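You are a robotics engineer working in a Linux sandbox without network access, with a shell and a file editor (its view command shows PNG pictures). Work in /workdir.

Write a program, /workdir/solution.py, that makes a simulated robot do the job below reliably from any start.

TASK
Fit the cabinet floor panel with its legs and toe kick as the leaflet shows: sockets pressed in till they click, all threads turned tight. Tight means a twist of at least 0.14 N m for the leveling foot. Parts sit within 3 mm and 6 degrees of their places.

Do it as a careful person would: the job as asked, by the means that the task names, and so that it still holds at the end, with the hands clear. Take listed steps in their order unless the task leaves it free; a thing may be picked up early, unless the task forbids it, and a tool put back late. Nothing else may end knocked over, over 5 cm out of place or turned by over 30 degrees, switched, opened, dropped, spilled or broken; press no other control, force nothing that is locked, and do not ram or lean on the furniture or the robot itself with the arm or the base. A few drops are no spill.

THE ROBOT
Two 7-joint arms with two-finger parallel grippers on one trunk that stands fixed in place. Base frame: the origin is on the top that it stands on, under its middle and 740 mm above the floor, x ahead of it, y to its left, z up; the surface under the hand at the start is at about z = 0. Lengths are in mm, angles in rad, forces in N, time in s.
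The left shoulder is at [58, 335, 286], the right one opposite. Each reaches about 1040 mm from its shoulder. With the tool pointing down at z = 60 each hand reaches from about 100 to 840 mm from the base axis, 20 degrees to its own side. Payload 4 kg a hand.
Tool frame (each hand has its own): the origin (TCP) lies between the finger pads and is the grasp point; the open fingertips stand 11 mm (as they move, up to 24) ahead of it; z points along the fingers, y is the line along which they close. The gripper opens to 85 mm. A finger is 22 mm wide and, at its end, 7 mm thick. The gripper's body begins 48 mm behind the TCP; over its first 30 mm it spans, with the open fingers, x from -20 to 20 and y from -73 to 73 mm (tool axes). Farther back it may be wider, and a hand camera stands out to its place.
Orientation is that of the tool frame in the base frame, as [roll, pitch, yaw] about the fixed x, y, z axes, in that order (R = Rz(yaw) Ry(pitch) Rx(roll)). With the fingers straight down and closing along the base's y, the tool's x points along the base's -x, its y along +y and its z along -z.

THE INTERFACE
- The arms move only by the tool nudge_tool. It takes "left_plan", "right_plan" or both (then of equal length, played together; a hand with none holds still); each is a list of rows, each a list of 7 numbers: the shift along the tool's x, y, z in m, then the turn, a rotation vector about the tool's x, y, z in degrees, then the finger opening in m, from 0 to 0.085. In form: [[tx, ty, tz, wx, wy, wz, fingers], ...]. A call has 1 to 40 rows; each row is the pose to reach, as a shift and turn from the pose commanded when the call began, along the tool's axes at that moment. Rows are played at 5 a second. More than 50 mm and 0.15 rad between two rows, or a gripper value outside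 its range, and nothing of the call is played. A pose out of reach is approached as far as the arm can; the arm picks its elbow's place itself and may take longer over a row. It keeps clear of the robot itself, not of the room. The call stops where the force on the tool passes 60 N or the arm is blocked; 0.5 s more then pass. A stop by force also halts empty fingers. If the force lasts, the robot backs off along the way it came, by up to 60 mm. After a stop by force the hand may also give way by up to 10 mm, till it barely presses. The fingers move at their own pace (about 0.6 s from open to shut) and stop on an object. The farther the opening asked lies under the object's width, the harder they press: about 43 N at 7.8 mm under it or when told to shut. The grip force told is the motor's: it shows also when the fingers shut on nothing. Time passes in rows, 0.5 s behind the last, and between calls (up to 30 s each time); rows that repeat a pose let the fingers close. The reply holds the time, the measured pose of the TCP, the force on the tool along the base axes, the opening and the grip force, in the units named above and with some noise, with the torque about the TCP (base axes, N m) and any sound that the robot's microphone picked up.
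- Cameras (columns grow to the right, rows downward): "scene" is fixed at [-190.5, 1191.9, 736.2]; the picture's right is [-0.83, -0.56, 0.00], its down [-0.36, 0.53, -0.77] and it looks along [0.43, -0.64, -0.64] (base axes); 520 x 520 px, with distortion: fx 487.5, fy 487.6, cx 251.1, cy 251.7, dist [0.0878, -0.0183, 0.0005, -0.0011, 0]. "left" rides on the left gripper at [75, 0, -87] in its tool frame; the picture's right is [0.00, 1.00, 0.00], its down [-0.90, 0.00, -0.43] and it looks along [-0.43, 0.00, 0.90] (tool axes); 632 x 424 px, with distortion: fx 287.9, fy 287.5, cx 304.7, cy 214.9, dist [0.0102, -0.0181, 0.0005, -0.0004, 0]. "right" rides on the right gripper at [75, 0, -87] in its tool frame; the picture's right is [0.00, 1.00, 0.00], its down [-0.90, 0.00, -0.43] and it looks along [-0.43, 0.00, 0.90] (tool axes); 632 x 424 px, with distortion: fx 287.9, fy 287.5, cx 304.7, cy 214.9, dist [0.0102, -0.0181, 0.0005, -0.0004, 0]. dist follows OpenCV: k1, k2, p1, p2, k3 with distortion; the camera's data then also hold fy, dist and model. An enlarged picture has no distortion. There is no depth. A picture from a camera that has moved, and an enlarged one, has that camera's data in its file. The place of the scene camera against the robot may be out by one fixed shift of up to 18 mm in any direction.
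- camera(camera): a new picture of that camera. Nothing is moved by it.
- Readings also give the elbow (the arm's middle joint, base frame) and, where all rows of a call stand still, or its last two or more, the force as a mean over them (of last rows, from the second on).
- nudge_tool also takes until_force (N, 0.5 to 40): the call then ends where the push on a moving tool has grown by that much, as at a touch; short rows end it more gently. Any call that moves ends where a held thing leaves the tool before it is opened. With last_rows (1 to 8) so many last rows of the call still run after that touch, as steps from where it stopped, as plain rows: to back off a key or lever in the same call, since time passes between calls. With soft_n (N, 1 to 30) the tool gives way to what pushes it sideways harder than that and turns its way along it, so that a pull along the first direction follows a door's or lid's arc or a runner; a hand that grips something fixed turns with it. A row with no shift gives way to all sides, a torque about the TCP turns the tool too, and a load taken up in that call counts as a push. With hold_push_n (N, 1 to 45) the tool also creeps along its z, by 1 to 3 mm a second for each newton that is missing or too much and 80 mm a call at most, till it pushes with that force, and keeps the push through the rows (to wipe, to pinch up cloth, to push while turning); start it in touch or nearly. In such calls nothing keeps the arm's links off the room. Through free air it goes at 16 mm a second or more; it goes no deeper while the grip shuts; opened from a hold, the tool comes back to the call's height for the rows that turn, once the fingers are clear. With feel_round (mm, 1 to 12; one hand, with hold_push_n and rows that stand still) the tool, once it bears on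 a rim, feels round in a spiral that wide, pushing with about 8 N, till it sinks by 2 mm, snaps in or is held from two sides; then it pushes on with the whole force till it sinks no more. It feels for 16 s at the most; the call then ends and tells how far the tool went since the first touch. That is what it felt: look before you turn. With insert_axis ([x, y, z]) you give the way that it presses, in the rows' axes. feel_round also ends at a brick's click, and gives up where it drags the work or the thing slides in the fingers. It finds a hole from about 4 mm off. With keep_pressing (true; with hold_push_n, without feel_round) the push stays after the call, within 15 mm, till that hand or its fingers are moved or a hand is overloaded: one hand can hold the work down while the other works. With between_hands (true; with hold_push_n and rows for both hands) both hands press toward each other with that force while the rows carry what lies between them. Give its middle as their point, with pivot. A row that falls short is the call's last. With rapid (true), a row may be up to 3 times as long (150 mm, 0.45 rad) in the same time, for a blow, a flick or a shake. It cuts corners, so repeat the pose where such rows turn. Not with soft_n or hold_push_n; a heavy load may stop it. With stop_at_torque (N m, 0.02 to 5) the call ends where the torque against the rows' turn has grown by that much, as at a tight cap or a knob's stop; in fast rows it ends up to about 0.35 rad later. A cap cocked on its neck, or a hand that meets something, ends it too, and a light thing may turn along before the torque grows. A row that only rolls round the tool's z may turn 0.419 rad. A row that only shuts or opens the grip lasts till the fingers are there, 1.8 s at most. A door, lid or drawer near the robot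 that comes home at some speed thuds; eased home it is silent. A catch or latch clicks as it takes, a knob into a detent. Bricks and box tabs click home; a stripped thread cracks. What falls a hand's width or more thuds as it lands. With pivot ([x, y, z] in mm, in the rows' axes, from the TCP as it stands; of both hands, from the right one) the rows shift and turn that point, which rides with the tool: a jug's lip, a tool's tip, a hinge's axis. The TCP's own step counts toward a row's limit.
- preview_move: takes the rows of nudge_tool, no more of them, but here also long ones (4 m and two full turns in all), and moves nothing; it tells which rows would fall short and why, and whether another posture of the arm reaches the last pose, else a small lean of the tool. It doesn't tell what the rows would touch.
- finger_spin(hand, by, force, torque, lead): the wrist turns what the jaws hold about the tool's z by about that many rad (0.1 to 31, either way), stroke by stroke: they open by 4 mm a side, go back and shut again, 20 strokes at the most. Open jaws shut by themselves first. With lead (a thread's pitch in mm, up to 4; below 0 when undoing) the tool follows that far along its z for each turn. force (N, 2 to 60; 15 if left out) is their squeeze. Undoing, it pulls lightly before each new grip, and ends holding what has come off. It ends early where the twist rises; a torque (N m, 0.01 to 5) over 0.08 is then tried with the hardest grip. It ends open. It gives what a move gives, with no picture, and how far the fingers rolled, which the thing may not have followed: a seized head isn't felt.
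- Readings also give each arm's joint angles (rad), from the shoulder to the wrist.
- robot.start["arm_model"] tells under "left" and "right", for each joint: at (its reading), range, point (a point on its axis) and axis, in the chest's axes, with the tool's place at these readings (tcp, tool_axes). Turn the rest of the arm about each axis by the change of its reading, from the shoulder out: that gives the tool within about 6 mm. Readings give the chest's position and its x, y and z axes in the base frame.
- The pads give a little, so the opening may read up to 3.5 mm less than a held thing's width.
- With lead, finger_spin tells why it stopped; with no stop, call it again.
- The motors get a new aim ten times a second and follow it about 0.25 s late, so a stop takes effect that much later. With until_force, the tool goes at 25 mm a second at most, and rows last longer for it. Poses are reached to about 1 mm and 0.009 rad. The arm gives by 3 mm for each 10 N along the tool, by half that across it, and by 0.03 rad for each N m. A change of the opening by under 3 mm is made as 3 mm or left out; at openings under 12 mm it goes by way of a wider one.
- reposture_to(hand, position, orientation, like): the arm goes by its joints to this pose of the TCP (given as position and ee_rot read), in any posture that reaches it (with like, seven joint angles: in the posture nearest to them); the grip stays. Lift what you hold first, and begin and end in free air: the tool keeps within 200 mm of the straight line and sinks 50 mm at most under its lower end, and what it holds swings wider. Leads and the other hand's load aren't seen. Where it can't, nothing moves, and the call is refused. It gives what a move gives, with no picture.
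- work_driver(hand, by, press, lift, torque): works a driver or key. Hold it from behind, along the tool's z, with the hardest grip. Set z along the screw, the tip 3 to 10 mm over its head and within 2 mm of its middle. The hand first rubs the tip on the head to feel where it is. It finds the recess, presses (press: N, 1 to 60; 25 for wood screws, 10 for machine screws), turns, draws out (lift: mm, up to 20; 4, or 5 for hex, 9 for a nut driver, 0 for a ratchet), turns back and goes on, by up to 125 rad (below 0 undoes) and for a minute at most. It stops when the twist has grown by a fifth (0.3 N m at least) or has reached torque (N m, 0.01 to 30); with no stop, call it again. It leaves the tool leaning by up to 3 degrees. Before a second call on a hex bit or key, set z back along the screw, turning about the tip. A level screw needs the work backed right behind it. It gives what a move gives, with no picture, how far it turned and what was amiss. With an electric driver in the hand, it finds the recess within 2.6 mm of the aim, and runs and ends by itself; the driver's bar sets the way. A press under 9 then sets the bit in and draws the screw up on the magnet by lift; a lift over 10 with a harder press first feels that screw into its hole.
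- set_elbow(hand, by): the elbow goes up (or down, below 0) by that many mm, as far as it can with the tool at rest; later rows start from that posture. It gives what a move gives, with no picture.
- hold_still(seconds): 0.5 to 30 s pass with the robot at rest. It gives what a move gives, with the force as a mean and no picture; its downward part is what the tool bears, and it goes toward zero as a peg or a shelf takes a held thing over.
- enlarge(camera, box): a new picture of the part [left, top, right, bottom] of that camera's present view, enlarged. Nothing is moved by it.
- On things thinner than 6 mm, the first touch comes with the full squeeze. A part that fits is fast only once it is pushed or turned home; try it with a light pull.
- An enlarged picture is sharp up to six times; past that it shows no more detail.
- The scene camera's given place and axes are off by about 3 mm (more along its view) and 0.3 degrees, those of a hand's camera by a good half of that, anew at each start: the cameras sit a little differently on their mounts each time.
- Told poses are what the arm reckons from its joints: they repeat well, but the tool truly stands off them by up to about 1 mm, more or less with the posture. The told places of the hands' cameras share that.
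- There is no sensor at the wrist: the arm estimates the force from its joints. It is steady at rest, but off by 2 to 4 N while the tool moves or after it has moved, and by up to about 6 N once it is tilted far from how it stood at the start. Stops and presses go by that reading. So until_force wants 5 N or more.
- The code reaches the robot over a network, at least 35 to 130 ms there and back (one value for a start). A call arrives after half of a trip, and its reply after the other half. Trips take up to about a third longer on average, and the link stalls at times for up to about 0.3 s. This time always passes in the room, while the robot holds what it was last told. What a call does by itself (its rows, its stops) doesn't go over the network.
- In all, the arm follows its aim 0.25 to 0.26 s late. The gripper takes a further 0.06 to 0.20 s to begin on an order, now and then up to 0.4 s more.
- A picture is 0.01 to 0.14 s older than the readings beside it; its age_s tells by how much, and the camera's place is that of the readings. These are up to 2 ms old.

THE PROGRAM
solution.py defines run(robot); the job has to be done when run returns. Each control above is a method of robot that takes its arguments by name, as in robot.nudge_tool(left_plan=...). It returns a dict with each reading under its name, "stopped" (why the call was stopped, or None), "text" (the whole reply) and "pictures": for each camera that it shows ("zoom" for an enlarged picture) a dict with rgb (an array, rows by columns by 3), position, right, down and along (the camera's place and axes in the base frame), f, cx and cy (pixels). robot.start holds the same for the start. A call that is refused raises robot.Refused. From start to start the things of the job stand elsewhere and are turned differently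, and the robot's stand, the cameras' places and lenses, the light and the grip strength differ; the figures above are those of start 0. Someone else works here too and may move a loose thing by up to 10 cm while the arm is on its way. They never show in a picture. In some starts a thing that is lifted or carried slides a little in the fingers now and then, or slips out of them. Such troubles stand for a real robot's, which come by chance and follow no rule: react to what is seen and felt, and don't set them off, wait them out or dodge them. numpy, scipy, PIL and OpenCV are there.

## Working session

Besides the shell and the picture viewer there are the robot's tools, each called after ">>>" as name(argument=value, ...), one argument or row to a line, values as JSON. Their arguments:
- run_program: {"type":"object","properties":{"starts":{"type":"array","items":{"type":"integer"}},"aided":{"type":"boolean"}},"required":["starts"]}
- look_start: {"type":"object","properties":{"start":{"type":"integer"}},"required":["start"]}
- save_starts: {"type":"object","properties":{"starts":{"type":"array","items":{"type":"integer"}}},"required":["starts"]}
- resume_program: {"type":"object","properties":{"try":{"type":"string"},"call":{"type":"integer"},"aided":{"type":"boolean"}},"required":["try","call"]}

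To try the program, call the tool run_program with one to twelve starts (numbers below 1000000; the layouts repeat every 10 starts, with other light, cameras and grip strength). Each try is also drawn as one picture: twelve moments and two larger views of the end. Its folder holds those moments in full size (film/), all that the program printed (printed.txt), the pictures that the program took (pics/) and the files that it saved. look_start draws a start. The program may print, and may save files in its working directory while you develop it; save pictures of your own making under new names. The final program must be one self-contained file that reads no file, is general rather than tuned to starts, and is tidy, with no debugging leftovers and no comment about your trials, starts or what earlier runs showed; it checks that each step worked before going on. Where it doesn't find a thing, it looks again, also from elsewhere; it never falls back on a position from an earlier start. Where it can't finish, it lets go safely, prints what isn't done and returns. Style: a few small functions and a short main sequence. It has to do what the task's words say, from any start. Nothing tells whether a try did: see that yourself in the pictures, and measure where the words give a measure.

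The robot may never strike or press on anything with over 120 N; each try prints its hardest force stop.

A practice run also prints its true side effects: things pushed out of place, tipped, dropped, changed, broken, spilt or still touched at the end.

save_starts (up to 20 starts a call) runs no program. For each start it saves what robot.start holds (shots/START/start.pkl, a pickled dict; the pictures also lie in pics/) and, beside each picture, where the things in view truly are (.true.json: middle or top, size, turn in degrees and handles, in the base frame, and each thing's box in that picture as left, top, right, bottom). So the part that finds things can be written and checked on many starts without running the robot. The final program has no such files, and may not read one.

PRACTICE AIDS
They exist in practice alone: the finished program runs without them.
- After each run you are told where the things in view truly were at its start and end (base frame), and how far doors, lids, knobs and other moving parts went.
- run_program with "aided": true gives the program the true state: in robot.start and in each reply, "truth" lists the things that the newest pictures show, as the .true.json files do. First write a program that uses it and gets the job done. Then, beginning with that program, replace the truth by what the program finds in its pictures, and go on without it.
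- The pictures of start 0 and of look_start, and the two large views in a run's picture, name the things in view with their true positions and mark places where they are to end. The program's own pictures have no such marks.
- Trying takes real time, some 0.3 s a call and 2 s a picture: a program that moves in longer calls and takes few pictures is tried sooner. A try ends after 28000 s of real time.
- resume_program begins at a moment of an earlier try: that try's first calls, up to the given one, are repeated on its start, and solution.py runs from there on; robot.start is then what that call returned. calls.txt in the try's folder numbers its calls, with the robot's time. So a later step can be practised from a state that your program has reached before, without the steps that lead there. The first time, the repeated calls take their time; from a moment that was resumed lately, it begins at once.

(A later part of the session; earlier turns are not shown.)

```bash
cd /workdir; cat dev/p1_arm.py dev/p2_parts.py
```

```text
"""Fits a cabinet floor panel with its sockets, legs, toe kick and leveling feet.

Lengths are in mm and angles in degrees, in the robot's base frame, unless a name says otherwise.
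"""
from contextlib import suppress
from dataclasses import dataclass, field, replace
from itertools import combinations, product

import cv2
import numpy as np
from numpy.linalg import norm
from scipy import ndimage
from scipy.optimize import least_squares, linear_sum_assignment
from scipy.spatial.transform import Rotation

UP = np.array([0.0, 0.0, 1.0])


class Retry(Exception):
    """A step did not work out; the job goes on from a fresh look."""


class GiveUp(Exception):
    """The job cannot be finished."""


def turn(yaw):
    return Rotation.from_euler("z", yaw, degrees=True)


def down(yaw, lean=0.0):
    """Fingers down, closing level; a positive lean tips the wrist away from the camera."""
    return Rotation.from_euler("ZY", np.stack(np.broadcast_arrays(yaw, 180.0 + lean), -1), degrees=True)


def bearing(vector):
    return np.degrees(np.arctan2(vector[1], vector[0]))


def at_height(point, z):
    return np.array([point[0], point[1], z], float)


# ---------------------------------------------------------------- the arms

SHOULDER = np.array([60.0, 330.0, 286.0])
UPPER_ARM, FOREARM, WRIST = 421.0, 314.5, 309.5
SPAN = (256.0, 724.0)  # usable distance from shoulder to wrist
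PINCH = 12.0  # parts are held this far ahead of the TCP
FLIP = Rotation.from_euler("z", np.pi)


class Hand:
    """One arm with its gripper and camera."""

    def __init__(self, robot, name):
        self.robot, self.name = robot, name
        self.side = 1 if name == "left" else -1
        self.shoulder = SHOULDER * [1, self.side, 1]
        self.signs = np.array([-self.side, 1, self.side, 1, self.side, 1, self.side])
        self.opening = 85.0
        self.load = None  # what is held, as balls (x, y, z, radius) in the tool frame
        self.taken_with = None  # the grasp with which that was picked up
        self.camera_shift = np.zeros(3)  # the camera's mounting error in the tool frame
        self.measured = False  # whether that error has been measured
        self.refused = []  # the footprints of poses to which the arm found no way
        self.parked = False
        self.clicked = False
        self.read(robot.start)

    def read(self, reply, may_stop=False):
        self.p = np.array(reply[f"{self.name}_position"], float)
        self.R = Rotation.from_euler("xyz", reply[f"{self.name}_ee_rot"])
        self.q = np.array(reply[f"{self.name}_joint angles"], float)
        self.gap = reply[f"{self.name}_finger_gap"]
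        self.push = reply[f"{self.name}_wrist_force"][2]
        self.stopped = reply.get("stopped") is not None
        self.clicked |= "snap" in reply.get("text", "")
        if "left the tool" in reply.get("text", "") and self.load is not None:
            self.load = None
            raise Retry("a part slipped out of the fingers")
        if self.stopped and not may_stop:
            raise Retry(f"the {self.name} arm was stopped on its way")

    def play(self, shifts, turns, may_stop=False, **options):
        rows = [[*map(float, s / 1000), *map(float, t), self.opening / 1000] for s, t in zip(shifts, turns)]
        self.parked = False
        self.read(self.robot.nudge_tool(**{f"{self.name}_plan": rows}, **options), may_stop)

    def move(self, p=None, R=None, opening=None, step=40.0, **options):
        """Goes in a straight line, by `step` a row."""
        shift = np.zeros(3) if p is None else self.R.inv().apply(p - self.p)
        spin = np.zeros(3) if R is None else (self.R.inv() * R).as_rotvec(degrees=True)
        self.opening = self.opening if opening is None else float(np.clip(opening, 0, 85))
        rows = int(np.clip(np.ceil(max(norm(shift) / step, norm(spin) / 8)), 1, 40))
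        share = np.arange(1, rows + 1)[:, None] / rows
        self.play(share * shift, share * spin, **options)

    def press(self, force, rows, **options):
        """Pushes straight down on the spot."""
        still = np.zeros((rows, 3))
        self.play(still, still, may_stop=True, hold_push_n=force, insert_axis=self.R.inv().apply(-UP).tolist(), **options)

    def jump(self, p, R, splits=2):
        """Goes by the joints, into the elbow-up posture; in two halves where that is refused. Tells if it got there."""
        self.parked, goal = False, self.joints(p, R)
        try:
            self.read(self.robot.reposture_to(hand=self.name, position=p.tolist(), like=goal.tolist(),
                                              orientation=R.as_euler("xyz").tolist()))
            return True
        except self.robot.Refused:
            return splits and self.jump(*self.poses((self.q + goal) / 2), splits - 1) and self.jump(p, R, splits - 1)

    def wrist(self, p, R):
        return p - WRIST * R.apply(UP) - self.shoulder

    def footprint(self, p, R):
        """Where the TCP and the wrist are, seen from above."""
        return np.concatenate([p[..., :2], self.wrist(p, R)[..., :2]], -1)

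    def joints(self, p, R):
        """Elbow-up joint angles (rad) for one pose or many."""
        w = self.wrist(p, R)
        span = norm(w, axis=-1)
        swing = np.arctan2(w[..., 1], w[..., 0])
        bend = np.arccos(np.clip((span ** 2 - UPPER_ARM ** 2 - FOREARM ** 2) / (2 * UPPER_ARM * FOREARM), -1, 1))
        lift = np.arccos(w[..., 2] / span) - np.arctan2(FOREARM * np.sin(bend), UPPER_ARM + FOREARM * np.cos(bend))
        m = (Rotation.from_euler("ZY", np.stack([swing, lift + bend], -1)).inv() * R * FLIP).as_matrix()
        wrist = (np.arctan2(m[..., 1, 2], m[..., 0, 2]), np.arccos(np.clip(m[..., 2, 2], -1, 1)),
                 np.arctan2(m[..., 2, 1], -m[..., 2, 0]))
        return np.stack([swing, lift, 0 * lift, bend, *wrist], -1) * self.signs

    def poses(self, q):
        """The tool's pose for one set of joint angles or many."""
        q = q * self.signs
        upper = Rotation.from_euler("ZY", q[..., 0:2])
        fore = upper * Rotation.from_euler("ZY", q[..., 2:4])
        tool = fore * Rotation.from_euler("ZYZ", q[..., 4:7]) * FLIP
        return self.shoulder + UPPER_ARM * upper.apply(UP) + FOREARM * fore.apply(UP) + WRIST * tool.apply(UP), tool

    def strain(self, p, R):
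        """How awkward poses are for this arm; infinite out of reach."""
        w, q = self.wrist(p, R), np.abs(self.joints(p, R))
        span = norm(w, axis=-1)
        fine = ((SPAN[0] < span) & (span < SPAN[1]) & (norm(w[..., :2], axis=-1) > 160) & (q[..., 0] < 2.4)
                & (q[..., 4] < 1.6) & (0.2 < q[..., 5]) & (q[..., 5] < 1.95) & (q[..., 6] < 2.7))
        refusals = sum(norm(self.footprint(p, R) - other, axis=-1) < 90 for other in self.refused)
        cost = q[..., 6] ** 2 + 3 * q[..., 4] ** 2 + np.maximum(0, span - 560) / 25 + 400 * refusals
        return np.where(fine, cost, np.inf)

    def raised(self, p, R, level):
        """The point over p at that level or more, drawn toward the shoulder where it is too far."""
        p = at_height(p, max(p[2], level))
        w = self.wrist(p, R)
        reach = np.sqrt(SPAN[1] ** 2 - w[2] ** 2)
        return p - at_height(w, 0) * max(0, 1 - reach / norm(w[:2]))

    def hull(self, opening):
        """The hand as balls (x, y, z, radius) in the tool frame."""
        fingers = [(x, side * y, z, r) for side in (-1, 1) for x, y, z, r in (
            (-7, opening / 2 + 3, 13, 5), (7, opening / 2 + 3, 13, 5), (0, opening / 2 + 2, 0, 10),
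            (0, opening / 2 + 7, -22, 14), (0, 50, -56, 22))]
        body = [(0, 0, -75, 36), (0, 0, -125, 45), (0, 0, -185, 50), (0, 0, -250, 50), (0, 0, -310, 50)]
        return np.array(fingers + body + [(80, 0, -98, 28), (55, 0, -170, 35)], float)


def clearance(balls, p, R, columns):
    """For each pose, the least distance from the tool's balls to upright columns (x, y, radius, top)."""
    centres = np.reshape(p, (-1, 1, 3)) + balls[:, :3] @ R.as_matrix().reshape(-1, 3, 3).transpose(0, 2, 1)
    columns = columns[norm(columns[:, None, :2] - np.reshape(p, (-1, 3))[:, :2], axis=-1).min(1) < 400]
    beside = norm(centres[:, :, None, :2] - columns[:, :2], axis=-1) - columns[:, 2]
    above = centres[:, :, None, 2] - columns[:, 3]
    distance = np.hypot(np.maximum(beside, 0), np.maximum(above, 0)).min(2, initial=400)
    return (np.minimum(distance, centres[:, :, 2] + 20) - balls[:, 3]).min(1)


# ---------------------------------------------------------------- the parts

def rod(radius, bottom, top):
    """Points on both rims of an upright cylinder."""
    angles = np.linspace(0, 2 * np.pi, 32, endpoint=False)
    return np.array([(radius * np.cos(a), radius * np.sin(a), z) for z in (bottom, top) for a in angles])


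def block(low, high):
    return np.array(list(product(*zip(low, high))), float)


@dataclass(eq=False)
class Shape:
    """How a thing looks: its colour and its convex pieces, with the origin in the middle of its underside."""
    name: str
    colour: str
    pieces: list
    balls: np.ndarray = None  # its bulk when it is carried, as (x, y, z, radius)
    bore: np.ndarray = None  # the rim of a deep hole in its top


class Kind(Shape):
    """A round part."""

    def __init__(self, name, colour, steps, grip, waist, rim, seat, rests, wobble, bore=None):
        balls = np.array([(0, 0, (bottom + top) / 2, radius) for radius, bottom, top in steps])
        super().__init__(name, colour, [rod(*step) for step in steps], balls, bore)
        self.steps = steps  # (radius, bottom, top) of each cylinder
        self.hold, self.width = grip  # the height at which it is gripped, and its width there
        self.waist, self.girth = waist  # the same when it has fallen over
        self.rim, self.seat = rim, seat  # the height of its bottom on the rim of its place, and in it
        self.rests, self.wobble = rests, wobble  # the tilts at which it rests, and from how far off it finds them


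SOCKET = Kind("socket", "black", [(17.5, 0, 12), (28, 12, 18), (19.3, 18, 41)], grip=(31, 38.5), waist=(15, 56),
              rim=19, seat=8, rests=(0, 109, 180), wobble=22, bore=rod(13, 41, 41))
LEG = Kind("leg", "grey", [(12.7, 0, 24), (15.7, 24, 73), (9.7, 73, 93)], grip=(63, 32), waist=(56, 32),
           rim=49, seat=25, rests=(0, 90), wobble=12)
FOOT = Kind("foot", "black", [(16, 0, 20), (25, 20, 32)], grip=(25, 50), waist=(25, 50),
            rim=118, seat=113, rests=(0, 66, 180), wobble=22)
KINDS = (SOCKET, LEG, FOOT)
FOOT_TRAVEL, FOOT_TOP, PITCH = 14.0, 131.5, 3.5

# The panel's y runs from its front to its back; the first two holes are the front ones.
PANEL_TOP, PANEL_HALF, LABEL = 19.0, np.array([150.0, 120]), np.array([0.0, -62, 0])
HOLES = np.array([[-105.0, -66, 0], [105, -66, 0], [-105, 76, 0], [105, 76, 0]])
HOLE = Shape("hole", "shade", [rod(17.7, 0, 0)])

# The toe kick's y runs along the board, its x toward the clips.
KICK_THICKNESS, KICK_TOP, KICK_HOLD, KICK_IN_STAND = 12.0, 92.0, 72.0, 3.0
KICK_RIM = 62.0  # how far over its place the clips meet the legs' tops
KICK_RESTS = TIPPED, UPSIDE_DOWN, ON_ITS_BACK = 36, 138, -90  # its tilts once it has fallen over
KICK_EDGE = np.linspace([0, -145, 0], [0, 145, 0], 15)
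STAND_POSTS = block((-15, -75, 0), (15, 75, 0))
CLIPS = np.array([[38.0, -105, 0], [38, 105, 0]])
CLIP_ARCS = [rod(2.3, 34, 48) + clip + turn(a).apply([-18.7, 0, 0]) for clip in CLIPS for a in range(-135, 136, 15)]
KICK = Shape("toe kick", "slate", [block((-6, -150, 0), (6, 150, KICK_TOP))]
             + [np.vstack(pair) for pair in zip(CLIP_ARCS, CLIP_ARCS[1:]) if norm(pair[0][0] - pair[1][0]) < 10],
             np.insert(np.vstack([KICK_EDGE + 8 * UP, CLIPS + 50 * UP]), 3, 10, axis=1))


@dataclass(eq=False)
class Placed:
    """Where a thing stands, how it is turned and, if it has fallen over, how far it is tilted."""
    p: np.ndarray
    yaw: float = 0.0
    kind: Shape = None
    tilt: float = 0.0

    def point(self, local):
        if self.tilt:
            tip = Rotation.from_euler("y", self.tilt, degrees=True)
            body = tip.apply(np.vstack(self.kind.pieces))
            local = tip.apply(local) - [(body[:, 0].min() + body[:, 0].max()) / 2, 0, body[:, 2].min()]
        return self.p + turn(self.yaw).apply(local)


def columns(points, radius, top):
    points = np.reshape(points, (-1, 3))
    return np.column_stack([points[:, :2], np.broadcast_to(radius, len(points)), np.broadcast_to(top, len(points))])


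def room_at(points, obstacles):
    """How far points are from the nearest column, seen from above."""
    return (norm(np.reshape(points, (-1, 1, 3))[..., :2] - obstacles[:, :2], axis=-1) - obstacles[:, 2]).min()


ROBOT_COLUMNS = np.array([[60.0, 330, 48, 700], [60, -330, 48, 700], [0, 0, 62, 700]])


@dataclass
class Job:
    """What is known of the work top."""
    hands: list
    holes: np.ndarray = None  # where each hole was last seen
    kick: Placed = None
    stand: Placed = None  # where the kick stood at first
    loose: list = field(default_factory=list)
    homes: list = field(default_factory=list)  # where the parts stood at first
    leaflets: np.ndarray = None  # as columns
    stacks: list = field(default_factory=lambda: [0] * 4)  # how many parts each hole has
    tight: set = field(default_factory=set)
    kick_fitted: bool = False
    begun: bool = False  # from then on, parts may have fallen

    @property
    def panel(self):
        seen, plan = ((points - points.mean(0)) @ [1, 1j, 0] for points in (self.holes, HOLES))
        yaw = np.angle(np.vdot(plan, seen), deg=True)
        return Placed(self.holes.mean(0) - turn(yaw).apply(HOLES.mean(0)), yaw)

    def wanted(self, kind):
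        return sum(n <= KINDS.index(kind) for n in self.stacks)

    def missing(self):
        return [kind for kind in KINDS if sum(part.kind is kind for part in self.loose) < self.wanted(kind)]

    def open_holes(self, kind):
        return [i for i, n in enumerate(self.stacks) if n == KINDS.index(kind)]

    def station(self, hole, p):
        """What shows on top at a hole that lies at p."""
        if not self.stacks[hole]:
            return Placed(at_height(p, PANEL_TOP), kind=HOLE)
        kind = KINDS[self.stacks[hole] - 1]
        return Placed(at_height(p, kind.seat - FOOT_TRAVEL * (hole in self.tight)), kind=kind)

    def ground(self, p):
        """The point under p on the panel or the work top."""
        panel = self.panel
        on_panel = all(abs(turn(-panel.yaw).apply(p - panel.p)[:2]) < PANEL_HALF)
        return at_height(p, PANEL_TOP * on_panel)

    def vacant(self, p):
        """Whether no known part is at p."""
        fitted = [hole for hole, n in zip(self.holes, self.stacks) if n and p[2] < PANEL_TOP + 1]
        return all(norm((p - other)[:2]) > 28 for other in fitted + [part.p for part in self.loose])

    def kick_place(self):
        return Placed(self.panel.point([0, HOLES[0, 1] - CLIPS[0, 0], PANEL_TOP]), self.panel.yaw + 90, KICK)

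    def obstacles(self, *leave_out):
        """All that stands up, as columns; things and hole numbers can be left out."""
        parts = [part for part in self.loose if part not in leave_out]
        parts += [Placed(at_height(self.holes[i], kind.seat), kind=kind)
                  for i, n in enumerate(self.stacks) if i not in leave_out for kind in KINDS[:n]]
        found = [self.leaflets]
        found += [columns(part.point([0, 0, (bottom + top) / 2]), radius, part.point(piece)[:, 2].max())
                  for part in parts for (radius, bottom, top), piece in zip(part.kind.steps, part.kind.pieces)]
        if self.kick is not None and self.kick not in leave_out:
            for local, radius in [(KICK_EDGE + z * UP, 8) for z in (0, 45, KICK_TOP)] + [(CLIPS + 50 * UP, 21)]:
                found.append(columns(self.kick.point(local), radius, self.kick.point(local)[:, 2]))
        return np.vstack(found)

    def surroundings(self, p, *leave_out):
        """What a hand at p has to keep clear of."""
        corners = np.array([[-1, -1, 0], [1, -1, 0], [1, 1, 0], [-1, 1, 0]]) * [*(PANEL_HALF - 10), 0]
        edge = self.panel.point(np.linspace(corners, np.roll(corners, 1, 0), 16).reshape(-1, 3))
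        panel = [columns(edge, 10, PANEL_TOP)] * int(p[2] <= KICK_IN_STAND + 1)
        stand = [columns(self.stand.point(STAND_POSTS), 11, 28)] if self.stand else []
        return np.vstack([self.obstacles(*leave_out), ROBOT_COLUMNS, *panel, *stand])
```

```bash
cd /workdir; cat dev/p3_see.py
```

```text
# ---------------------------------------------------------------- seeing

def ramp(values, low, high):
    return np.clip((values - low) / (high - low), 0, 1)


def colour_maps(rgb):
    """For each colour of the job, how well every pixel fits it; all is measured against the wooden top."""
    colour = np.log(cv2.GaussianBlur(rgb.astype(np.float32), (0, 0), 0.7) + 4)
    warmth = colour[..., 0] - colour[..., 2]
    wood = (0.33 < warmth) & (warmth < 0.85) & (colour[..., 1] > np.median(colour[..., 1]))
    red, light, blue = np.moveaxis(colour - np.median(colour[wood], axis=0), -1, 0)
    cool, green = blue - red, light - red
    neutral = ramp(green, 0.5, 0.35) * ramp(cool, 0.95, 0.75)
    dull = ramp(1.5 * cool - light, 0.4, 1.1)
    return {"black": dull * ramp(light, -0.25, -0.6) * ramp(cool, 1.2, 0.9) + ramp(light, -1.4, -2.2),
            "grey": ramp(cool, 0.15, 0.4) * ramp(light, -1.0, -0.55) * ramp(light, 0.35, 0.18) * neutral,
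            "slate": dull * ramp(light, 0.0, -0.25) * ramp(green, 0.8, 0.6),
            "blue": ramp(cool, 0.6, 1.0) * ramp(light, -0.9, -0.6) * ramp(green - cool, -0.1, -0.3),
            "paper": ramp(abs(cool), 0.08, 0.2) * ramp(cool, 1.3, 1.0),
            "shade": -2 * light}


class Picture:
    """What a hand's camera sees now."""

    def __init__(self, hand):
        data = hand.robot.camera(camera=hand.name)["pictures"][hand.name]
        lens = np.array([[data["f"], 0, data["cx"]], [0, data["fy"], data["cy"]], [0, 0, 1]])
        self.focus, self.matrix = data["f"], lens @ np.array([data["right"], data["down"], data["along"]])
        self.origin = data["position"] + hand.R.apply(hand.camera_shift)
        self.maps = colour_maps(cv2.undistort(data["rgb"], lens, np.array(data["dist"])))
        hidden = np.zeros(data["rgb"].shape[:2], np.uint8)
        hidden[-35:] = 1
        inner, tip = hand.gap / 2, 26 - hand.gap ** 2 / 550
        finger = np.vstack([block((-12, inner, tip), (12, inner + 12, tip)), block((-22, inner, -48), (22, 90, -48))])
        for side in (-1, 1):
            outline = self.pixels(hand.p + hand.R.apply(finger * [1, side, 1]))
            cv2.fillConvexPoly(hidden, cv2.convexHull(np.int32(outline)), 1)
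        self.clear = np.float32(ndimage.binary_erosion(hidden == 0, iterations=6))
        self.R = hand.R

    def pixels(self, points):
        rays = (points - self.origin) @ self.matrix.T
        return rays[..., :2] / np.maximum(rays[..., 2:], 1)

    def point(self, pixel, z):
        """What the pixel shows at height z."""
        ray = np.linalg.solve(self.matrix, [*pixel, 1])
        return self.origin + ray * (z - self.origin[2]) / ray[2]

    def slant(self, point):
        return norm((point - self.origin)[:2]) / (self.origin - point)[2]

    def shows(self, point):
        column, row = np.int32(self.pixels(point))
        return 0 <= row < self.clear.shape[0] and 0 <= column < self.clear.shape[1] and self.clear[row, column]


def silhouette(picture, thing, border):
    """How the thing would look in the picture, and the corner of that patch."""
    outlines = [(picture.pixels(thing.point(piece)), 1.0) for piece in thing.kind.pieces]
    if thing.kind.bore is not None and thing.tilt < 50:
        outlines.append((picture.pixels(thing.point(thing.kind.bore)), 1.8))
    extent = np.clip(np.vstack([outline for outline, _ in outlines]), -50, np.add(picture.clear.shape[::-1], 50))
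    corner = np.floor(extent.min(0)) - border
    width, height = np.int32(extent.max(0) + border + 1 - corner)
    patch = np.zeros((4 * height, 4 * width), np.float32)
    for outline, shade in outlines:
        cv2.fillConvexPoly(patch, cv2.convexHull(np.int32(4 * (outline - corner) + 2)), shade)
    return cv2.resize(patch, (width, height), interpolation=cv2.INTER_AREA), corner


def slopes(image, blur):
    return np.dstack(np.gradient(cv2.GaussianBlur(image, (0, 0), blur)))


def summit(values):
    """The place of the highest value, to a fraction of a step."""
    top = np.array(np.unravel_index(values.argmax(), values.shape))
    near = np.abs(np.indices(values.shape).T - top).max(-1).T < 5
    return np.array(ndimage.center_of_mass(near * (np.maximum(values - 0.85 * values.max(), 0) + 1e-9)))


def locate(picture, thing, reach):
    """Slides a thing's outline over the picture, by up to `reach`; gives the fit (0 to 1) and the thing's place."""
    middle = thing.point(np.vstack(thing.kind.pieces)).mean(0)
    scale = picture.focus / norm(middle - picture.origin)
    blur, margin = max(1.0, 1.1 * scale), int(reach * scale) + 3
    patch, corner = silhouette(picture, thing, int(3 * blur + 1))
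    size = np.add(patch.shape[::-1], 2 * margin)
    image, clear = (cv2.getRectSubPix(whole, size, corner - margin + (size - 1) / 2)
                    for whole in (picture.maps[thing.kind.colour], picture.clear))
    outline, edges = slopes(patch, blur), slopes(image, blur) * clear[..., None]
    fits = cv2.matchTemplate(edges, outline, cv2.TM_CCORR)
    best = summit(fits)
    under = tuple(slice(start, start + length) for start, length in zip(np.int32(best + 0.5), patch.shape))
    wanted = (outline ** 2).sum(-1)
    wanted = max((wanted * clear[under]).sum(), (0.4 if thing.kind is KICK else 0.9) * wanted.sum(), 1e-6)
    found = (edges[under] ** 2)[cv2.GaussianBlur(patch, (0, 0), blur) > 0.03].sum()
    moved = picture.point(picture.pixels(middle) + best[::-1] - margin, middle[2]) - middle
    return fits.max() / np.sqrt(wanted * (found + 0.1 * wanted)), replace(thing, p=thing.p + moved)


def best(results):
    return max(results, key=lambda result: result[0], default=(0, None))


def confirm(pictures, thing, reach):
    """Locates a thing in the nearest pictures that show it; the fit counts only as far as they agree."""
    views = sorted((view for view in pictures if view.shows(thing.p)), key=lambda view: view.slant(thing.p))
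    views = views[:1] + [view for view in views[1:3] if view.slant(thing.p) < 0.75]
    if not views:
        return 0, thing
    for reach in (reach, 2):
        found = sorted((locate(view, thing, reach) for view in views), key=lambda result: -result[0])[:2]
        thing = replace(thing, p=np.mean([seen.p for _, seen in found], axis=0))
    return np.mean([fit for fit, _ in found]), thing


def refine(pictures, thing, reach):
    """As confirm, and finds the yaw too where the thing shows one."""
    fit, thing = confirm(pictures, thing, reach)
    for step in (8, 4, 2, 1, 0.5) if thing.kind is KICK or thing.tilt % 180 else ():
        turned = [confirm(pictures, replace(thing, yaw=thing.yaw + by), reach) for by in (-step, step)]
        fit, thing = best([(fit, thing)] + turned)
    return fit, thing


CELL = 4.0
GROUND = np.stack(np.meshgrid(np.arange(-60, 740, CELL), np.arange(-1100, 1100, CELL), 0, indexing="ij"), -1)[:, :, 0]
STEEP_ROWS = 280  # the part of a picture that looks nearly straight down
CLOSE_FIT, GOOD_FIT, NEAR_FIT, SURE_FIT = 0.38, 0.45, 0.55, 0.62


def from_above(pictures, colour, heights):
    """Per picture and height, that colour's map laid over the ground, masked where it does not show."""
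    layers = []
    for picture, z in product(pictures, heights):
        image = np.where(picture.clear, np.minimum(picture.maps[colour], 1), np.nan)[:STEEP_ROWS]
        where = np.float32(picture.pixels(GROUND + z * UP))
        layers.append(cv2.remap(image, where, None, cv2.INTER_NEAREST, borderValue=np.nan))
    return np.ma.masked_invalid(layers)


def spots(plan, length, width, count, yaws=(0,), slack=12, least=0.15):
    """The places and yaws at which a patch of that size stands out most from what is around it."""
    half = int((length / 2 + 30) / CELL)
    x, y = np.mgrid[-half:half + 1, -half:half + 1] * CELL
    contrasts = []
    for yaw in yaws:
        offset = (x + 1j * y) * np.exp(-1j * np.radians(yaw))
        outside = np.maximum(abs(offset.real) - length / 2, abs(offset.imag) - width / 2)
        patch, ring = (-24 < outside) & (outside <= 0), (slack < outside) & (outside < slack + 16)
        contrasts.append(cv2.filter2D(plan, -1, patch / patch.sum() - ring / ring.sum(),
                                      borderType=cv2.BORDER_REPLICATE))
    contrast = np.max(contrasts, axis=0)
    peaks = np.argwhere((contrast == ndimage.maximum_filter(contrast, int(max(width, 36) / CELL))) & (contrast > least))
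    peaks = sorted(map(tuple, peaks), key=lambda peak: -contrast[peak])[:count]
    return [(GROUND[peak], yaws[np.argmax([layer[peak] for layer in contrasts])]) for peak in peaks]


def fit_panel(job, pictures, guess, reach):
    """Fits the hole pattern; gives how many holes agree, where they are, and the camera's error."""
    seen = []
    for picture, hole in product(pictures, range(4)):
        station = job.station(hole, guess.point(HOLES[hole]))
        if picture.shows(station.p):
            fit, found = locate(picture, station, reach)
            seen += [(hole, picture, found.p)] * int(fit > GOOD_FIT)

    def misses(x):
        holes, errors = Placed(at_height(x, 0), x[2]).point(HOLES), [x[3:] / 20]
        for hole, picture, p in seen:
            shift, ray = picture.R.apply(x[3:]), p - picture.origin
            errors.append(at_height(p + shift - ray * shift[2] / ray[2], 0) - holes[hole])
        return np.concatenate(errors)

    x = least_squares(misses, [*guess.p[:2], guess.yaw, 0, 0, 0], loss="soft_l1").x
    agreeing = {hole for (hole, _, _), miss in zip(seen, misses(x).reshape(-1, 3)[1:]) if norm(miss) < 4}
    return len(agreeing), Placed(at_height(x, 0), x[2]).point(HOLES), x[3:]


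def find_panel(job, pictures):
    guesses = [] if job.holes is None else [job.panel]
    plan = from_above(pictures, "blue", [PANEL_TOP]).mean(0).filled(0)
    for (p, yaw), flip in product(spots(plan, 130, 30, 8, range(0, 180, 5)), (0, 180)):
        guesses.append(Placed(p - turn(yaw + flip).apply(LABEL), yaw + flip))
    count, holes, _ = best([(0, None, None)] + [fit_panel(job, pictures, guess, 18) for guess in guesses])
    return holes if count >= 3 else None


def find_leaflets(job, pictures):
    """The leaflets that stand behind the work and lean away from it, as columns."""
    plan = from_above(pictures, "paper", [3]).min(0).filled(0.5)
    depths, widths = (grid.ravel() for grid in np.mgrid[-91:97:20, -205:206:20.5])
    found = [columns(p + turn(yaw - 90).apply(np.column_stack([depths, widths, 0 * depths])), 7,
                     np.minimum(190 + 1.8 * depths, 265))
             for p, yaw in spots(plan, 420, 193, 8, range(81, 100, 3), slack=0, least=0.32)
             if p[0] > job.panel.p[0] + 100]
    return np.vstack(found) if found else None


def find_kick(job, pictures):
    def lines(heights, width):
        plan = from_above(pictures, "slate", heights).min(0).filled(0)
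        return [(p, yaw + side) for p, yaw in spots(plan, 300, width, 3, range(0, 180, 5)) for side in (-90, 90)]

    guesses = [Placed(p + KICK_IN_STAND * UP, yaw, KICK) for p, yaw in lines([25, 55, 85], 12)]
    if job.begun:
        guesses += [Placed(job.ground(p), yaw, KICK, tilt) for p, yaw in lines([38], 55) for tilt in KICK_RESTS]
    fit, kick = best(refine(pictures, guess, 20) for guess in guesses)
    return kick if fit > GOOD_FIT else None


def recognise(job, pictures, kinds, p, propped=()):
    """The part that fits best at p. A fallen one has to fit clearly better, and one propped at an odd tilt more so."""
    def rank(pose):
        fit, part = pose
        return 0.03 * bool(part.tilt) + 0.02 * (part.tilt not in part.kind.rests) - fit

    poses = [confirm(pictures, Placed(p, yaw, kind, tilt), 25) for kind in kinds
             for tilt in ({*kind.rests, *propped} if job.begun else [0])
             for yaw in range(0, 360 if tilt % 180 else 1, 20)]
    likely = [part for _, part in sorted(poses, key=rank) if job.vacant(part.p)][:3 + len(propped)]
    likely += [replace(part, yaw=part.yaw + 180) for part in likely if part.tilt == 90]
    return min((refine(pictures, part, 5) for part in likely), key=rank, default=(0, None))


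def guess_parts(job, pictures):
    """All that looks like a missing part, best fit first; one that was dropped may also sit in its place."""
    taken, guesses = np.vstack([job.obstacles(), ROBOT_COLUMNS]), []
    for colour, heights, size in (("black", [15, 28], 40), ("grey", [25, 50, 80], 20)):
        kinds = [kind for kind in job.missing() if kind.colour == colour]
        for p, _ in spots(from_above(pictures, colour, heights).mean(0).filled(0), size, size, 40 * bool(kinds)):
            if room_at(p, taken) > 3:
                guesses.append(recognise(job, pictures, kinds, job.ground(p)))
    guesses = [(fit, replace(part, p=job.ground(part.p))) for fit, part in guesses if part]
    guesses += [confirm(pictures, Placed(at_height(job.holes[i], kind.seat), kind=kind), 5)
                for kind in job.missing() for i in job.open_holes(kind) if job.begun]
    return sorted((guess for guess in guesses if guess[0] > GOOD_FIT), key=lambda guess: -guess[0])
```

```bash
cd /workdir; cat dev/p4_plan.py; cat dev/p9_log.py dev/p9_drop.py
```

```text
# ---------------------------------------------------------------- planning

YAWS = np.arange(-180.0, 180.0, 15.0)
LEANS = (0, -8, 8, -16, 16, -24, 24, -33)
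RIGHTING_LEANS = range(-40, 71, 10)
STROKES = ((0, 80), (-8, 55), (8, 50), (-16, 45), (16, 40))  # lean and half the angle of a screwing stroke
SPARE = 16.0  # how much wider than a part the fingers open
TIPS_OPENING, TIPS_AHEAD, TIP_HALF_WIDTH = 26.0, 23.3, 11.0


@dataclass
class Grasp:
    """The pose in which a hand holds a thing of some width at one place."""
    cost: float
    hand: Hand
    p: np.ndarray
    R: Rotation
    lean: float
    width: float


def cheapest(ways):
    return min(ways, key=lambda way: way[0])


def view_for_picking(p, R):
    return p - 160 * R.apply(UP)


def view_for_placing(p, R, lean):
    """Over p, so that the camera sees the place past what is held."""
    toward_camera = np.cross(R.apply([0, 1, 0]), -UP)
    return p + 120 * UP - (2 * lean + 12) * toward_camera


def crowding(room):
    return np.where(room > 3, np.maximum(0, 35 - room) ** 2 / 20, np.inf)


def pinch_point(thing, lean):
    """Where a thing is gripped, and its width there."""
    kind = thing.kind
    if kind is KICK:
        hold = KICK_TOP - KICK_HOLD if thing.tilt == UPSIDE_DOWN else KICK_HOLD
        return thing.point(hold * UP), KICK_THICKNESS + 26 * bool(thing.tilt)
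    if thing.tilt:
        waist = thing.point([0, 0, kind.waist])
        return at_height(waist, max(waist[2], thing.p[2] + 18)), kind.girth
    # A leaning finger's corner reaches lower, so it takes a socket higher up, clear of the flange.
    return thing.p + (kind.hold + 0.11 * abs(lean) * (kind is SOCKET)) * UP, kind.width


def grasp_costs(hand, pinch, width, lean, yaws, obstacles, placing=False):
    """For each yaw, how hard it is on the arm and how little room it leaves the hand."""
    R = down(yaws, lean)
    p = pinch - PINCH * R.apply(UP)
    view = view_for_placing(p, R, lean) if placing else view_for_picking(p, R)
    cost = np.maximum(hand.strain(p, R), hand.strain(view, R)) + 0.4 * abs(lean) + 1.5 * hand.parked
    fine, hull = np.isfinite(cost), hand.hull(width + SPARE)
    if fine.any():
        rooms = [clearance(hull, at, R[fine], obstacles) for at in np.linspace(p[fine], view[fine], 5)]
        cost[fine] += crowding(np.min(rooms, axis=0))
    return cost


def best_grasp(hand, pinch, width, lean, yaws, costs):
    R = down(yaws[costs.argmin()], lean)
    return Grasp(costs.min(), hand, pinch - PINCH * R.apply(UP), R, lean, width)


def grasps(job, thing, leans, yaws, obstacles, placing=False):
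    """For each hand and lean, the best grasp of a thing."""
    ways = [(hand, *pinch_point(thing, lean), lean, yaws) for hand in job.hands for lean in leans]
    return [best_grasp(*way, grasp_costs(*way, obstacles, placing)) for way in ways]


def takes(job, thing, leans, yaws):
    return grasps(job, thing, leans, yaws, job.surroundings(thing.p, thing))


def puts(job, thing, yaws, *leave_out):
    """The grasps to fit a thing with; only a measured camera may guide that."""
    found = grasps(job, thing, LEANS, yaws, job.surroundings(thing.p, *leave_out), placing=True)
    return [put if put.hand.measured else replace(put, cost=np.inf) for put in found]


def best_pair(takes, puts):
    return cheapest((take.cost + put.cost, take, put) for take, put in zip(takes, puts))


def plan_part(job, kind):
    """The part and hole to do next, with both grasps; the hole is None if the part must be set down anew first."""
    parts, holes = [part for part in job.loose if part.kind is kind], job.open_holes(kind)
    if not parts:
        raise GiveUp(f"a {kind.name} is nowhere to be seen")
    for part in parts:
        if part.tilt:
            return plan_regrip(job, part)
    ways_in = [puts(job, Placed(at_height(job.holes[i], kind.seat), kind=kind), YAWS, i) for i in holes]
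    pairs = [[best_pair(way_out, way_in) for way_in in ways_in]
             for way_out in (takes(job, part, LEANS, YAWS) for part in parts)]
    costs = np.minimum([[pair[0] for pair in row] for row in pairs], 1e3)
    # A part that lies on the panel is in the way, so it goes first.
    a, b = min(zip(*linear_sum_assignment(costs)), key=lambda ab: (parts[ab[0]].p[2] < 1, costs[ab]))
    if costs[a, b] < 1e3:
        return parts[a], holes[b], *pairs[a][b][1:]
    return plan_regrip(job, parts[a])


def rests(job, part, tilt):
    """For each hand and lean, the best grasp to set a part down with at that tilt, on any free spot.

    A standing part is best near the panel's middle; a lying one where a hand can swing far enough to right it.
    """
    taken, middle = np.vstack([job.surroundings(np.zeros(3), part), columns(job.holes, 10, 0)]), job.panel.p
    found = [[] for _ in product(job.hands, RIGHTING_LEANS)]
    for spot in map(job.ground, np.linspace(middle, job.homes, 6)[1:].reshape(-1, 3).tolist() + [middle]):
        if room_at(spot, taken) < 45:
            continue
        pinch = spot + max(18, part.kind.waist * (not tilt)) * UP
        ways = [(hand, pinch, part.kind.girth, lean, YAWS) for hand in job.hands for lean in RIGHTING_LEANS]
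        costs = np.array([grasp_costs(*way, job.surroundings(spot, part)) for way in ways])
        blocked = np.isinf(costs).reshape(len(job.hands), -1, len(YAWS)).sum(1).min(0)
        drawback = 15 * ndimage.uniform_filter1d(1.0 * blocked, 3, mode="wrap") if tilt else norm(spot - middle) / 20
        for options, way, cost in zip(found, ways, costs):
            options.append(best_grasp(*way, cost + drawback))
    return [min(options, key=lambda rest: rest.cost) for options in found if options]


def makeshift_grips(kind):
    """Grips off a fallen part's middle, as offset, turns of the hand and width; a leg's shoulders give one too."""
    turns = np.add.outer(range(0, 360, 90), [0, -15, 15])
    if kind is LEG:
        return ([((along, 0, 0), turns[::2], kind.girth) for along in (0, -20, 12)]
                + [((-7.5, across, 14.5), turns[1::2, 0], 49) for across in (0, -5, 5)])
    return [(offset, turns, kind.girth) for offset in product((0, -6, 6), (0, -5, 5), (0, 11))]


def regrips(job, part):
    """All ways to take a part up and set it down again, with the cost of what would still be to do."""
    standing, lying = rests(job, part, 0), rests(job, part, 90) if part.tilt else []
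    for sign in (1, -1):
        yaws = np.array([part.yaw + 90 - 90 * sign]) if part.tilt % 180 else YAWS
        for take, outcome in product(takes(job, part, RIGHTING_LEANS, yaws), part.kind.rests):
            for rest in lying if outcome else standing:
                miss = abs(abs((sign * part.tilt + rest.lean - take.lean + 180) % 360 - 180) - outcome)
                if take.hand is rest.hand and miss < part.kind.wobble:
                    yield take.cost + rest.cost + 2 * miss + 300 * round(outcome / 90), take, rest
    # Where a part is hemmed in, a poorer grip still serves to move it to a free spot.
    obstacles = job.surroundings(part.p, part)
    for (offset, turns, width), rest in product(makeshift_grips(part.kind), lying):
        pinch = pinch_point(part, 0)[0] + turn(part.yaw).apply(offset)
        way = rest.hand, pinch, width, rest.lean, part.yaw + turns.ravel()
        take = best_grasp(*way, grasp_costs(*way, obstacles))
        yield take.cost + rest.cost + 1000 + 10 * norm(offset) + abs(take.lean) * offset[2], take, rest


def plan_regrip(job, part):
    """As plan_part, for a part that has to be righted or brought nearer."""
    cost, take, rest = cheapest([(np.inf, None, None), *regrips(job, part)])
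    if np.isinf(cost):
        raise GiveUp(f"a {part.kind.name} is out of reach")
    return part, None, take, rest


def kick_takes(job, kick):
    """Grasps of a fallen kick, each with how far to swing the kick about its length.

    One that is upside down gets laid on its back; from there it is stood up by a clip.
    """
    if kick.tilt == ON_ITS_BACK:
        pinches, width = kick.point(CLIPS + 41 * UP), 44
        grips = (0, -40, 90), (0, -30, 90), (180, 50, 90), (180, 60, 90), (0, 0, 0), (180, 0, 0)
    else:
        pinch, width = pinch_point(kick, 0)
        pinches = pinch + turn(kick.yaw).apply(KICK_EDGE[3:12:2])
        grips = [(flip, 0, 30 * (kick.tilt == UPSIDE_DOWN)) for flip in (-90, 90)]
    obstacles = job.surroundings(kick.p, job.kick)
    for hand, pinch, (flip, lean, swing) in product(job.hands, pinches, grips):
        way = hand, pinch, width, lean, np.array([kick.yaw + flip])
        yield best_grasp(*way, grasp_costs(*way, obstacles)), swing


def kick_regrips(job, kick):
    """All ways to move a fallen kick to a free spot, as cost, both grasps and how it lies unless it then stands."""
    obstacles = job.surroundings(np.zeros(3), job.kick)
    ways_out = [(take, swing) for take, swing in kick_takes(job, kick) if np.isfinite(take.cost)]
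    for (a, b), yaw in product(combinations(job.homes, 2), range(0, 360, 20)):
        place = Placed((a + b) / 2, job.stand.yaw + yaw, KICK, ON_ITS_BACK)
        room = room_at(place.point(KICK_EDGE + KICK_TOP / 2 * UP), obstacles)
        for take, swing in ways_out if room > 55 else ():
            moved = Rotation.from_euler("ZYZ", [place.yaw, swing, -kick.yaw], degrees=True)
            p, R = at_height(place.p + moved.apply(take.p - kick.p), 60), moved * take.R
            cost = take.hand.strain(p, R) + crowding(clearance(take.hand.hull(85), p, R, obstacles)[0])
            cost += take.cost + norm(take.p - kick.p) / 2 + max(0, 110 - room)
            stands = kick.tilt + swing in (0, TIPPED)
            yield cost + 1000 * (not stands), take, replace(take, p=p, R=R), None if stands else place


def plan_righting(job, kick, moves):
    """The grasps for the first of so many moves that leave the kick standing, or None."""
    for cost, take, rest, lying in sorted(kick_regrips(job, kick), key=lambda way: way[0])[:60]:
        if np.isfinite(cost) and (not lying or moves > 1 and plan_righting(job, lying, moves - 1)):
            return take, rest


def plan_kick(job):
    """Whether the kick can be fitted as it lies, and the grasps for that or for setting it down anew."""
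    if job.kick is None:
        raise GiveUp("the toe kick is nowhere to be seen")
    place = job.kick_place()
    cost, take, put = cheapest(best_pair(takes(job, job.kick, LEANS, np.array([job.kick.yaw + flip])),
                                         puts(job, place, np.array([place.yaw + flip]), job.kick))
                               for flip in (-90, 90))
    if np.isfinite(cost) and job.kick.tilt in (0, TIPPED):
        return True, take, put
    righting = plan_righting(job, job.kick, moves=2)
    if not righting:
        raise GiveUp("the toe kick is out of reach")
    return False, *righting


def fingertips(lean):
    """The point in the tool frame with which the fingertips bear on a level face."""
    return np.array([TIP_HALF_WIDTH * np.sign(lean), 0, TIPS_AHEAD])


def plan_strokes(job, hole):
    """The pose at the start of a screwing stroke on a tight foot, and the stroke's angle."""
    top, ways = at_height(job.holes[hole], FOOT_TOP), []
    obstacles = job.surroundings(top, hole)
    for hand, (lean, half) in product([hand for hand in job.hands if hand.measured], STROKES):
        R = down(bearing(top - hand.shoulder) + 180 + np.linspace(half, -half, 9), lean)
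        p = top - R.apply(fingertips(lean))
        cost = np.maximum(hand.strain(p, R), hand.strain(p + 60 * UP, R)).max() + abs(lean) + 5 * hand.parked
        cost += crowding(clearance(hand.hull(TIPS_OPENING), p, R, obstacles).min() + 10)
        ways.append((cost, Grasp(cost, hand, p[0], R[0], lean, TIPS_OPENING), 2 * half))
    cost, start, angle = cheapest(ways)
    if np.isinf(cost):
        raise GiveUp("a foot cannot be turned where it is")
    return start, angle


# ---------------------------------------------------------------- getting about

def go_round(job, hand, p, R):
    """Takes the hand to a pose in free air, as low as clears all on the way."""
    obstacles = columns(hand.p, 400, 270) if job.leaflets is None else job.obstacles()
    balls = hand.hull(85) if hand.load is None else np.vstack([hand.hull(85), hand.load])
    for level in (170, 200, 240, 280, 320, 360, 400):
        start, end = hand.raised(hand.p, hand.R, level), hand.raised(p, R, level)
        arc = np.linspace(hand.q + hand.joints(start, hand.R) - hand.joints(hand.p, hand.R), hand.joints(end, R), 40)
        if clearance(balls, *hand.poses(arc), obstacles).min() > 25:
            break
    if norm(start - hand.p) > 5:
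        hand.move(start)
    if not hand.jump(end, R):
        hand.refused.append(hand.footprint(end, R))
        raise Retry(f"the {hand.name} arm found no way")
    if norm(p - end) > 5:
        hand.move(p, R)


def park(job, hands):
    for hand in hands:
        if not hand.parked:
            go_round(job, hand, np.array([130.0, 740 * hand.side, 380]), down(-100 * hand.side))
            hand.parked = True


def travel(job, hand, p, R):
    park(job, [other for other in job.hands if other is not hand])
    go_round(job, hand, p, R)


def look_from(job, hand, p, R):
    travel(job, hand, p, R)
    return Picture(hand)


def sweep(job, x, sideways):
    """Pictures from above along the whole work top, each hand taking its own side."""
    pictures = []
    for hand, y in product(job.hands, (105, 345, 585, 825)):
        R = down(-90 * hand.side if sideways else 180)
        pictures.append(look_from(job, hand, hand.raised(np.array([x, y * hand.side, 0.0]), R, 400), R))
    return pictures


def look_round(job, hands, point):
    """Close pictures of a point from two opposite sides; none if no hand can get over it."""
    obstacles, ways = job.obstacles(), [(1e3, None, None, [])]
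    level = obstacles[norm(obstacles[:, :2] - point[:2], axis=1) < 150, 3].max(initial=180) + 60
    for hand, aside in product(hands, product((0, -60, 60), (0, -60, 60), [0])):
        p = hand.raised(point + aside, down(0), level)
        ps, Rs = np.array([p, p]), down(bearing(p - hand.shoulder) + np.array([90, -90]))
        room, off = clearance(hand.hull(85), ps, Rs, ROBOT_COLUMNS).min(), norm((p - point)[:2])
        ways += [(hand.strain(ps, Rs).max() + crowding(room - 10) + off / 3, hand, p, Rs)] * int(off < 170)
    _, hand, p, Rs = cheapest(ways)
    return [look_from(job, hand, p, R) for R in Rs]


def measure(job, hand):
    """Looks at the panel from two opposite sides, which gives its place and the camera's error."""
    pictures = look_round(job, [hand], job.panel.p)
    if pictures:
        count, holes, error = fit_panel(job, pictures, job.panel, 12)
        if count < 3:
            raise Retry("the panel is not where it was seen")
        job.holes, hand.camera_shift, hand.measured = holes, hand.camera_shift + error, True


def examine(job, guess):
    """Tells from near what a doubtful thing is and how it lies."""
    kinds = [kind for kind in job.missing() if kind.colour == guess.kind.colour]
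    propped = (70, 110) if guess.kind is LEG else (20, 45, 90, 135, 160)
    return recognise(job, look_round(job, job.hands, guess.p), kinds, guess.p, propped)


def find_parts(job, pictures):
    """Keeps the parts that are still where they were, and searches for the rest."""
    job.loose = [part for fit, part in (refine(pictures, part, 6) for part in job.loose) if fit > SURE_FIT]
    for fit, part in guess_parts(job, pictures):
        if part.kind in job.missing() and job.vacant(part.p):
            if job.begun or fit < SURE_FIT:
                fit, part = examine(job, part)
            job.loose += [part] * int(fit > NEAR_FIT)


def survey(job):
    """Finds all that the job still needs; while something is missing, looks from elsewhere."""
    pictures = []
    for x, sideways in ((330, True), (480, False), (260, False)):
        pictures += sweep(job, x, sideways)
        found = update_panel(job, pictures)
        if found:
            job.kick = job.kick if job.kick_fitted else find_kick(job, pictures)
            find_parts(job, pictures)
            if job.kick is not None and not job.missing():
                break
    if not found:
        raise GiveUp("the panel and its leaflet are nowhere to be seen")
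    for hand in sorted(job.hands, key=lambda hand: -norm(hand.shoulder - job.panel.p)):
        if not hand.measured:
            measure(job, hand)


def update_panel(job, pictures):
    """Finds the panel and the leaflets; a panel that has moved has to be measured anew."""
    holes = find_panel(job, pictures)
    if holes is None:
        return False
    if job.holes is None or abs(holes - job.holes).max() > 6:
        job.holes = holes
        for hand in job.hands:
            hand.measured = False
    if job.leaflets is None:
        job.leaflets = find_leaflets(job, pictures)
    return job.leaflets is not None


# ---- logging for development
import time as _time, pickle as _pickle, inspect as _inspect
np.set_printoptions(precision=1, suppress=True, linewidth=200)
_NOW, _N, _TRUTH = [0], [0], {}
def _log(*a): open('log.txt', 'a').write(f'[{_NOW[0]:.0f}] ' + ' '.join(map(str, a)) + '\n')
_read = Hand.read
def _logged_read(self, reply, may_stop=False):
    _NOW[0] = reply['time']
    try:
        _read(self, reply, may_stop)
    finally:
        who = [f.function for f in _inspect.stack(0)[1:6] if f.function not in ('play', '_w')]
        extra = [l[:110] for l in reply.get('text', '').split('\n') if l and not l.startswith(('left', 'right', 'chest', 'time'))]
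        open('moves.txt', 'a').write(f"{reply['time']:7.1f} {self.name[0]} {'<'.join(who):44s} p{self.p} F{np.array(reply[self.name + '_wrist_force'])} Tz {reply[self.name + '_torque'][2]} gap {self.gap} {reply[self.name + '_grip_force']} q{self.q} {extra}\n")
Hand.read = _logged_read
_init = Picture.__init__
def _logged_init(self, hand):
    class _Cam:
        def camera(_, camera):
            r = robot.camera(camera=camera)
            d = dict(r['pictures'][camera])
            tag = [f.function for f in _inspect.stack(0)[2:11] if f.function in ('sweep', 'measure', 'examine', 'pick', 'insert', 'tighten')][0]
            d.update(truth=r.get('truth', []), tcp=hand.p.copy(), R=hand.R.as_matrix(), gap=hand.gap, hand=hand.name, shift=hand.camera_shift.copy())
            _N[0] += 1
            _pickle.dump(d, open(f'd{_N[0]:03d}_{tag}.pkl', 'wb'))
            _TRUTH['last'] = d['truth']
            return r
    robot, hand.robot = hand.robot, _Cam()
    try:
        _init(self, hand)
    finally:
        hand.robot = robot
Picture.__init__ = _logged_init
def _wrap(name, show):
    f = globals()[name]
    def _w(*a, **k):
        r = f(*a, **k)
        text = show(a, r)
        if text: _log(name, text)
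        return r
    globals()[name] = _w
_g = lambda g: f'{g.hand.name} yaw {bearing(g.R.apply([0, 1, 0])) - 90:.0f} lean {g.lean} w{g.width:.0f} cost {g.cost:.1f}'
_p = lambda t: t and f'{t.kind.name}{t.p}' + (f' yaw {t.yaw:.1f} tilt {t.tilt}' if t.tilt or t.kind is KICK else '')
_wrap('plan_part', lambda a, r: f'{_p(r[0])} {_g(r[2])} -> {r[1]} {r[3].p} {_g(r[3])}')
_wrap('plan_kick', lambda a, r: f'{r[0]} {r[1].p} {_g(r[1])} -> {r[2].p} {_g(r[2])}')
_wrap('plan_strokes', lambda a, r: f'{_g(r[0])} {r[1]}')
_wrap('screw_down', lambda a, r: f'top {r:.1f}')
_wrap('lower', lambda a, r: f'{r} off {a[0].p - a[1]}')
_wrap('measure', lambda a, r: f'{a[1].name} {a[1].measured} {a[1].camera_shift} panel {a[0].panel.p} {a[0].panel.yaw:.1f}')
_wrap('find_kick', lambda a, r: f'{_p(r)}')
_wrap('guess_parts', lambda a, r: f'd{_N[0]:03d} ' + ', '.join(f'{f:.2f} {_p(t)}' for f, t in r[:6]))
_wrap('examine', lambda a, r: f'd{_N[0]:03d} {r[0]:.2f} {_p(r[1])}')
_wrap('find_parts', lambda a, r: f'{len(a[0].loose)} missing {[k.name for k in a[0].missing()]}')
def _truth(tag, hand):
    r = hand.robot.camera(camera='scene')
    ts = [t for t in r.get('truth', []) if t['name'] in ('leg socket', 'cabinet leg', 'leveling foot', 'toe kick') and t['tilt'] > 5]
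    _log('truth', tag, [(t['name'], [round(v) for v in t['centre']], t['tilt']) for t in ts])
_print = print
def print(*a):
    _log('PRINT', *a)
    if not a[0].startswith('Looking'): _print(*a)
_wrap('refine', lambda a, r: len(a[0]) == 1 and f'd{_N[0]:03d} {r[0]:.2f} {_p(r[1])} moved {(r[1].p - a[1].p)[:2]}')
def _rel(job, hole):
    o = {t['name']: t for t in _TRUTH['last'] if norm(np.array(t['centre'][:2]) - job.holes[hole][:2]) < 15}
    f, l = o.get('leveling foot'), o.get('cabinet leg')
    return f and l and ((f['yaw'] - l['yaw']) % 360, f['foot_top_z'], f['tilt'], l['tilt'])
_tighten, _screw = tighten, screw_down
def tighten(job, hole):
    aided = 'truth' in job.hands[0].robot.start
    def _w(start, angle):
        _TRUTH['before'], _TRUTH['hand'] = aided and _rel(job, hole), start.hand
        return _screw(start, angle)
    globals()['screw_down'] = _w
    _tighten(job, hole)
    if aided:
        hand = _TRUTH['hand']
        _TRUTH['last'] = hand.robot.camera(camera=hand.name)['truth']
        _log('thread', _TRUTH['before'], '->', _rel(job, hole))


# ---- own test drops for development
ATTEMPTS = 10
_insert, _pick, _DROP = insert, pick, {}
def _test_drop(job, hand, key, goal, goal_R):
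    if not _DROP:
        rng = np.random.default_rng(int(hand.robot.start['pictures']['scene']['rgb'].sum()) + _SEED)
        _DROP.update(rng=rng, at=_AT(rng))
    if key not in _DROP['at']:
        return
    _DROP['at'].remove(key)
    rng = _DROP['rng']
    f = rng.uniform(0.02, 0.7) if key[0] == 'toe kick' else rng.uniform(0.35, 0.95)
    way = at_height(goal - hand.p, 0)
    p = at_height(hand.p + f * way, 230 if key[0] == 'toe kick' else 190)
    R = hand.R * Rotation.from_rotvec(f * (hand.R.inv() * goal_R).as_rotvec()) if key[0] == 'toe kick' else hand.R if f < 0.5 else goal_R
    R = Rotation.from_rotvec(rng.normal(0, 2 if key[0] == 'toe kick' else 6, 3) * [1, 1, 0], degrees=True) * R
    if key[0] == 'toe kick':
        R = R * Rotation.from_euler('x', rng.uniform(-25, 25), degrees=True)
    if np.isfinite(hand.strain(p, R)):
        travel(job, hand, p, R)
        hand.load = None
        hand.move(hand.p + way / norm(way) * rng.uniform(20, 60), opening=hand.gap + 12, step=rng.uniform(8, 25), may_stop=True)
        hand.robot.hold_still(seconds=3)
        _log('DROP', key[0], hand.p)
        _truth('after drop', hand)
        raise Retry(f'test drop of a {key[0]}')
def insert(job, kind, hole, grasp):
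    _test_drop(job, grasp.hand, (kind.name, 4 - job.wanted(kind)), grasp.p, grasp.R)
    _insert(job, kind, hole, grasp)
def pick(job, thing, grasp):
    put = plan_kick(job)[2] if thing.kind is KICK else None
    _pick(job, thing, grasp)
    if put:
        _test_drop(job, grasp.hand, ('toe kick', 0), put.p, put.R)
_SEED = 2
_AT = lambda rng: {('toe kick', 0)}
_next_step = next_step
def next_step(job):
    return not job.kick_fitted and _next_step(job)
```

```bash
cd /workdir; ls; cat dev/story.sh; ls -d */ | head -50; ls tries | tail -30
```

```text
dev
dev_old1
dev_old2
dev_old3
dev_old4
m.png
m2.png
pics
runs
shots
solution.py
start0
#!/bin/bash
# story.sh run : short story of each try
for d in /workdir/runs/$1_*; do echo -n "$(basename $d): "; grep -hE "PRINT|truth" $d/log.txt | sed -E "s/PRINT (Looking again: )?//; s/truth after drop //; s/ was set down to be gripped anew/ regrip/; s/test drop of a/TD/; s/'(cabinet|leg|leveling|toe) /'/g; s/ is not where it was seen/ moved?/; s/a part slipped out of the fingers/SLIP/; s/\] a /] /; s/[']//g" | tr '\n' ' ' | cut -c1-${2:-700}; echo; done
dev/
dev_old1/
dev_old2/
dev_old3/
dev_old4/
pics/
runs/
shots/
start0/ls: cannot access 'tries': No such file or directory
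```

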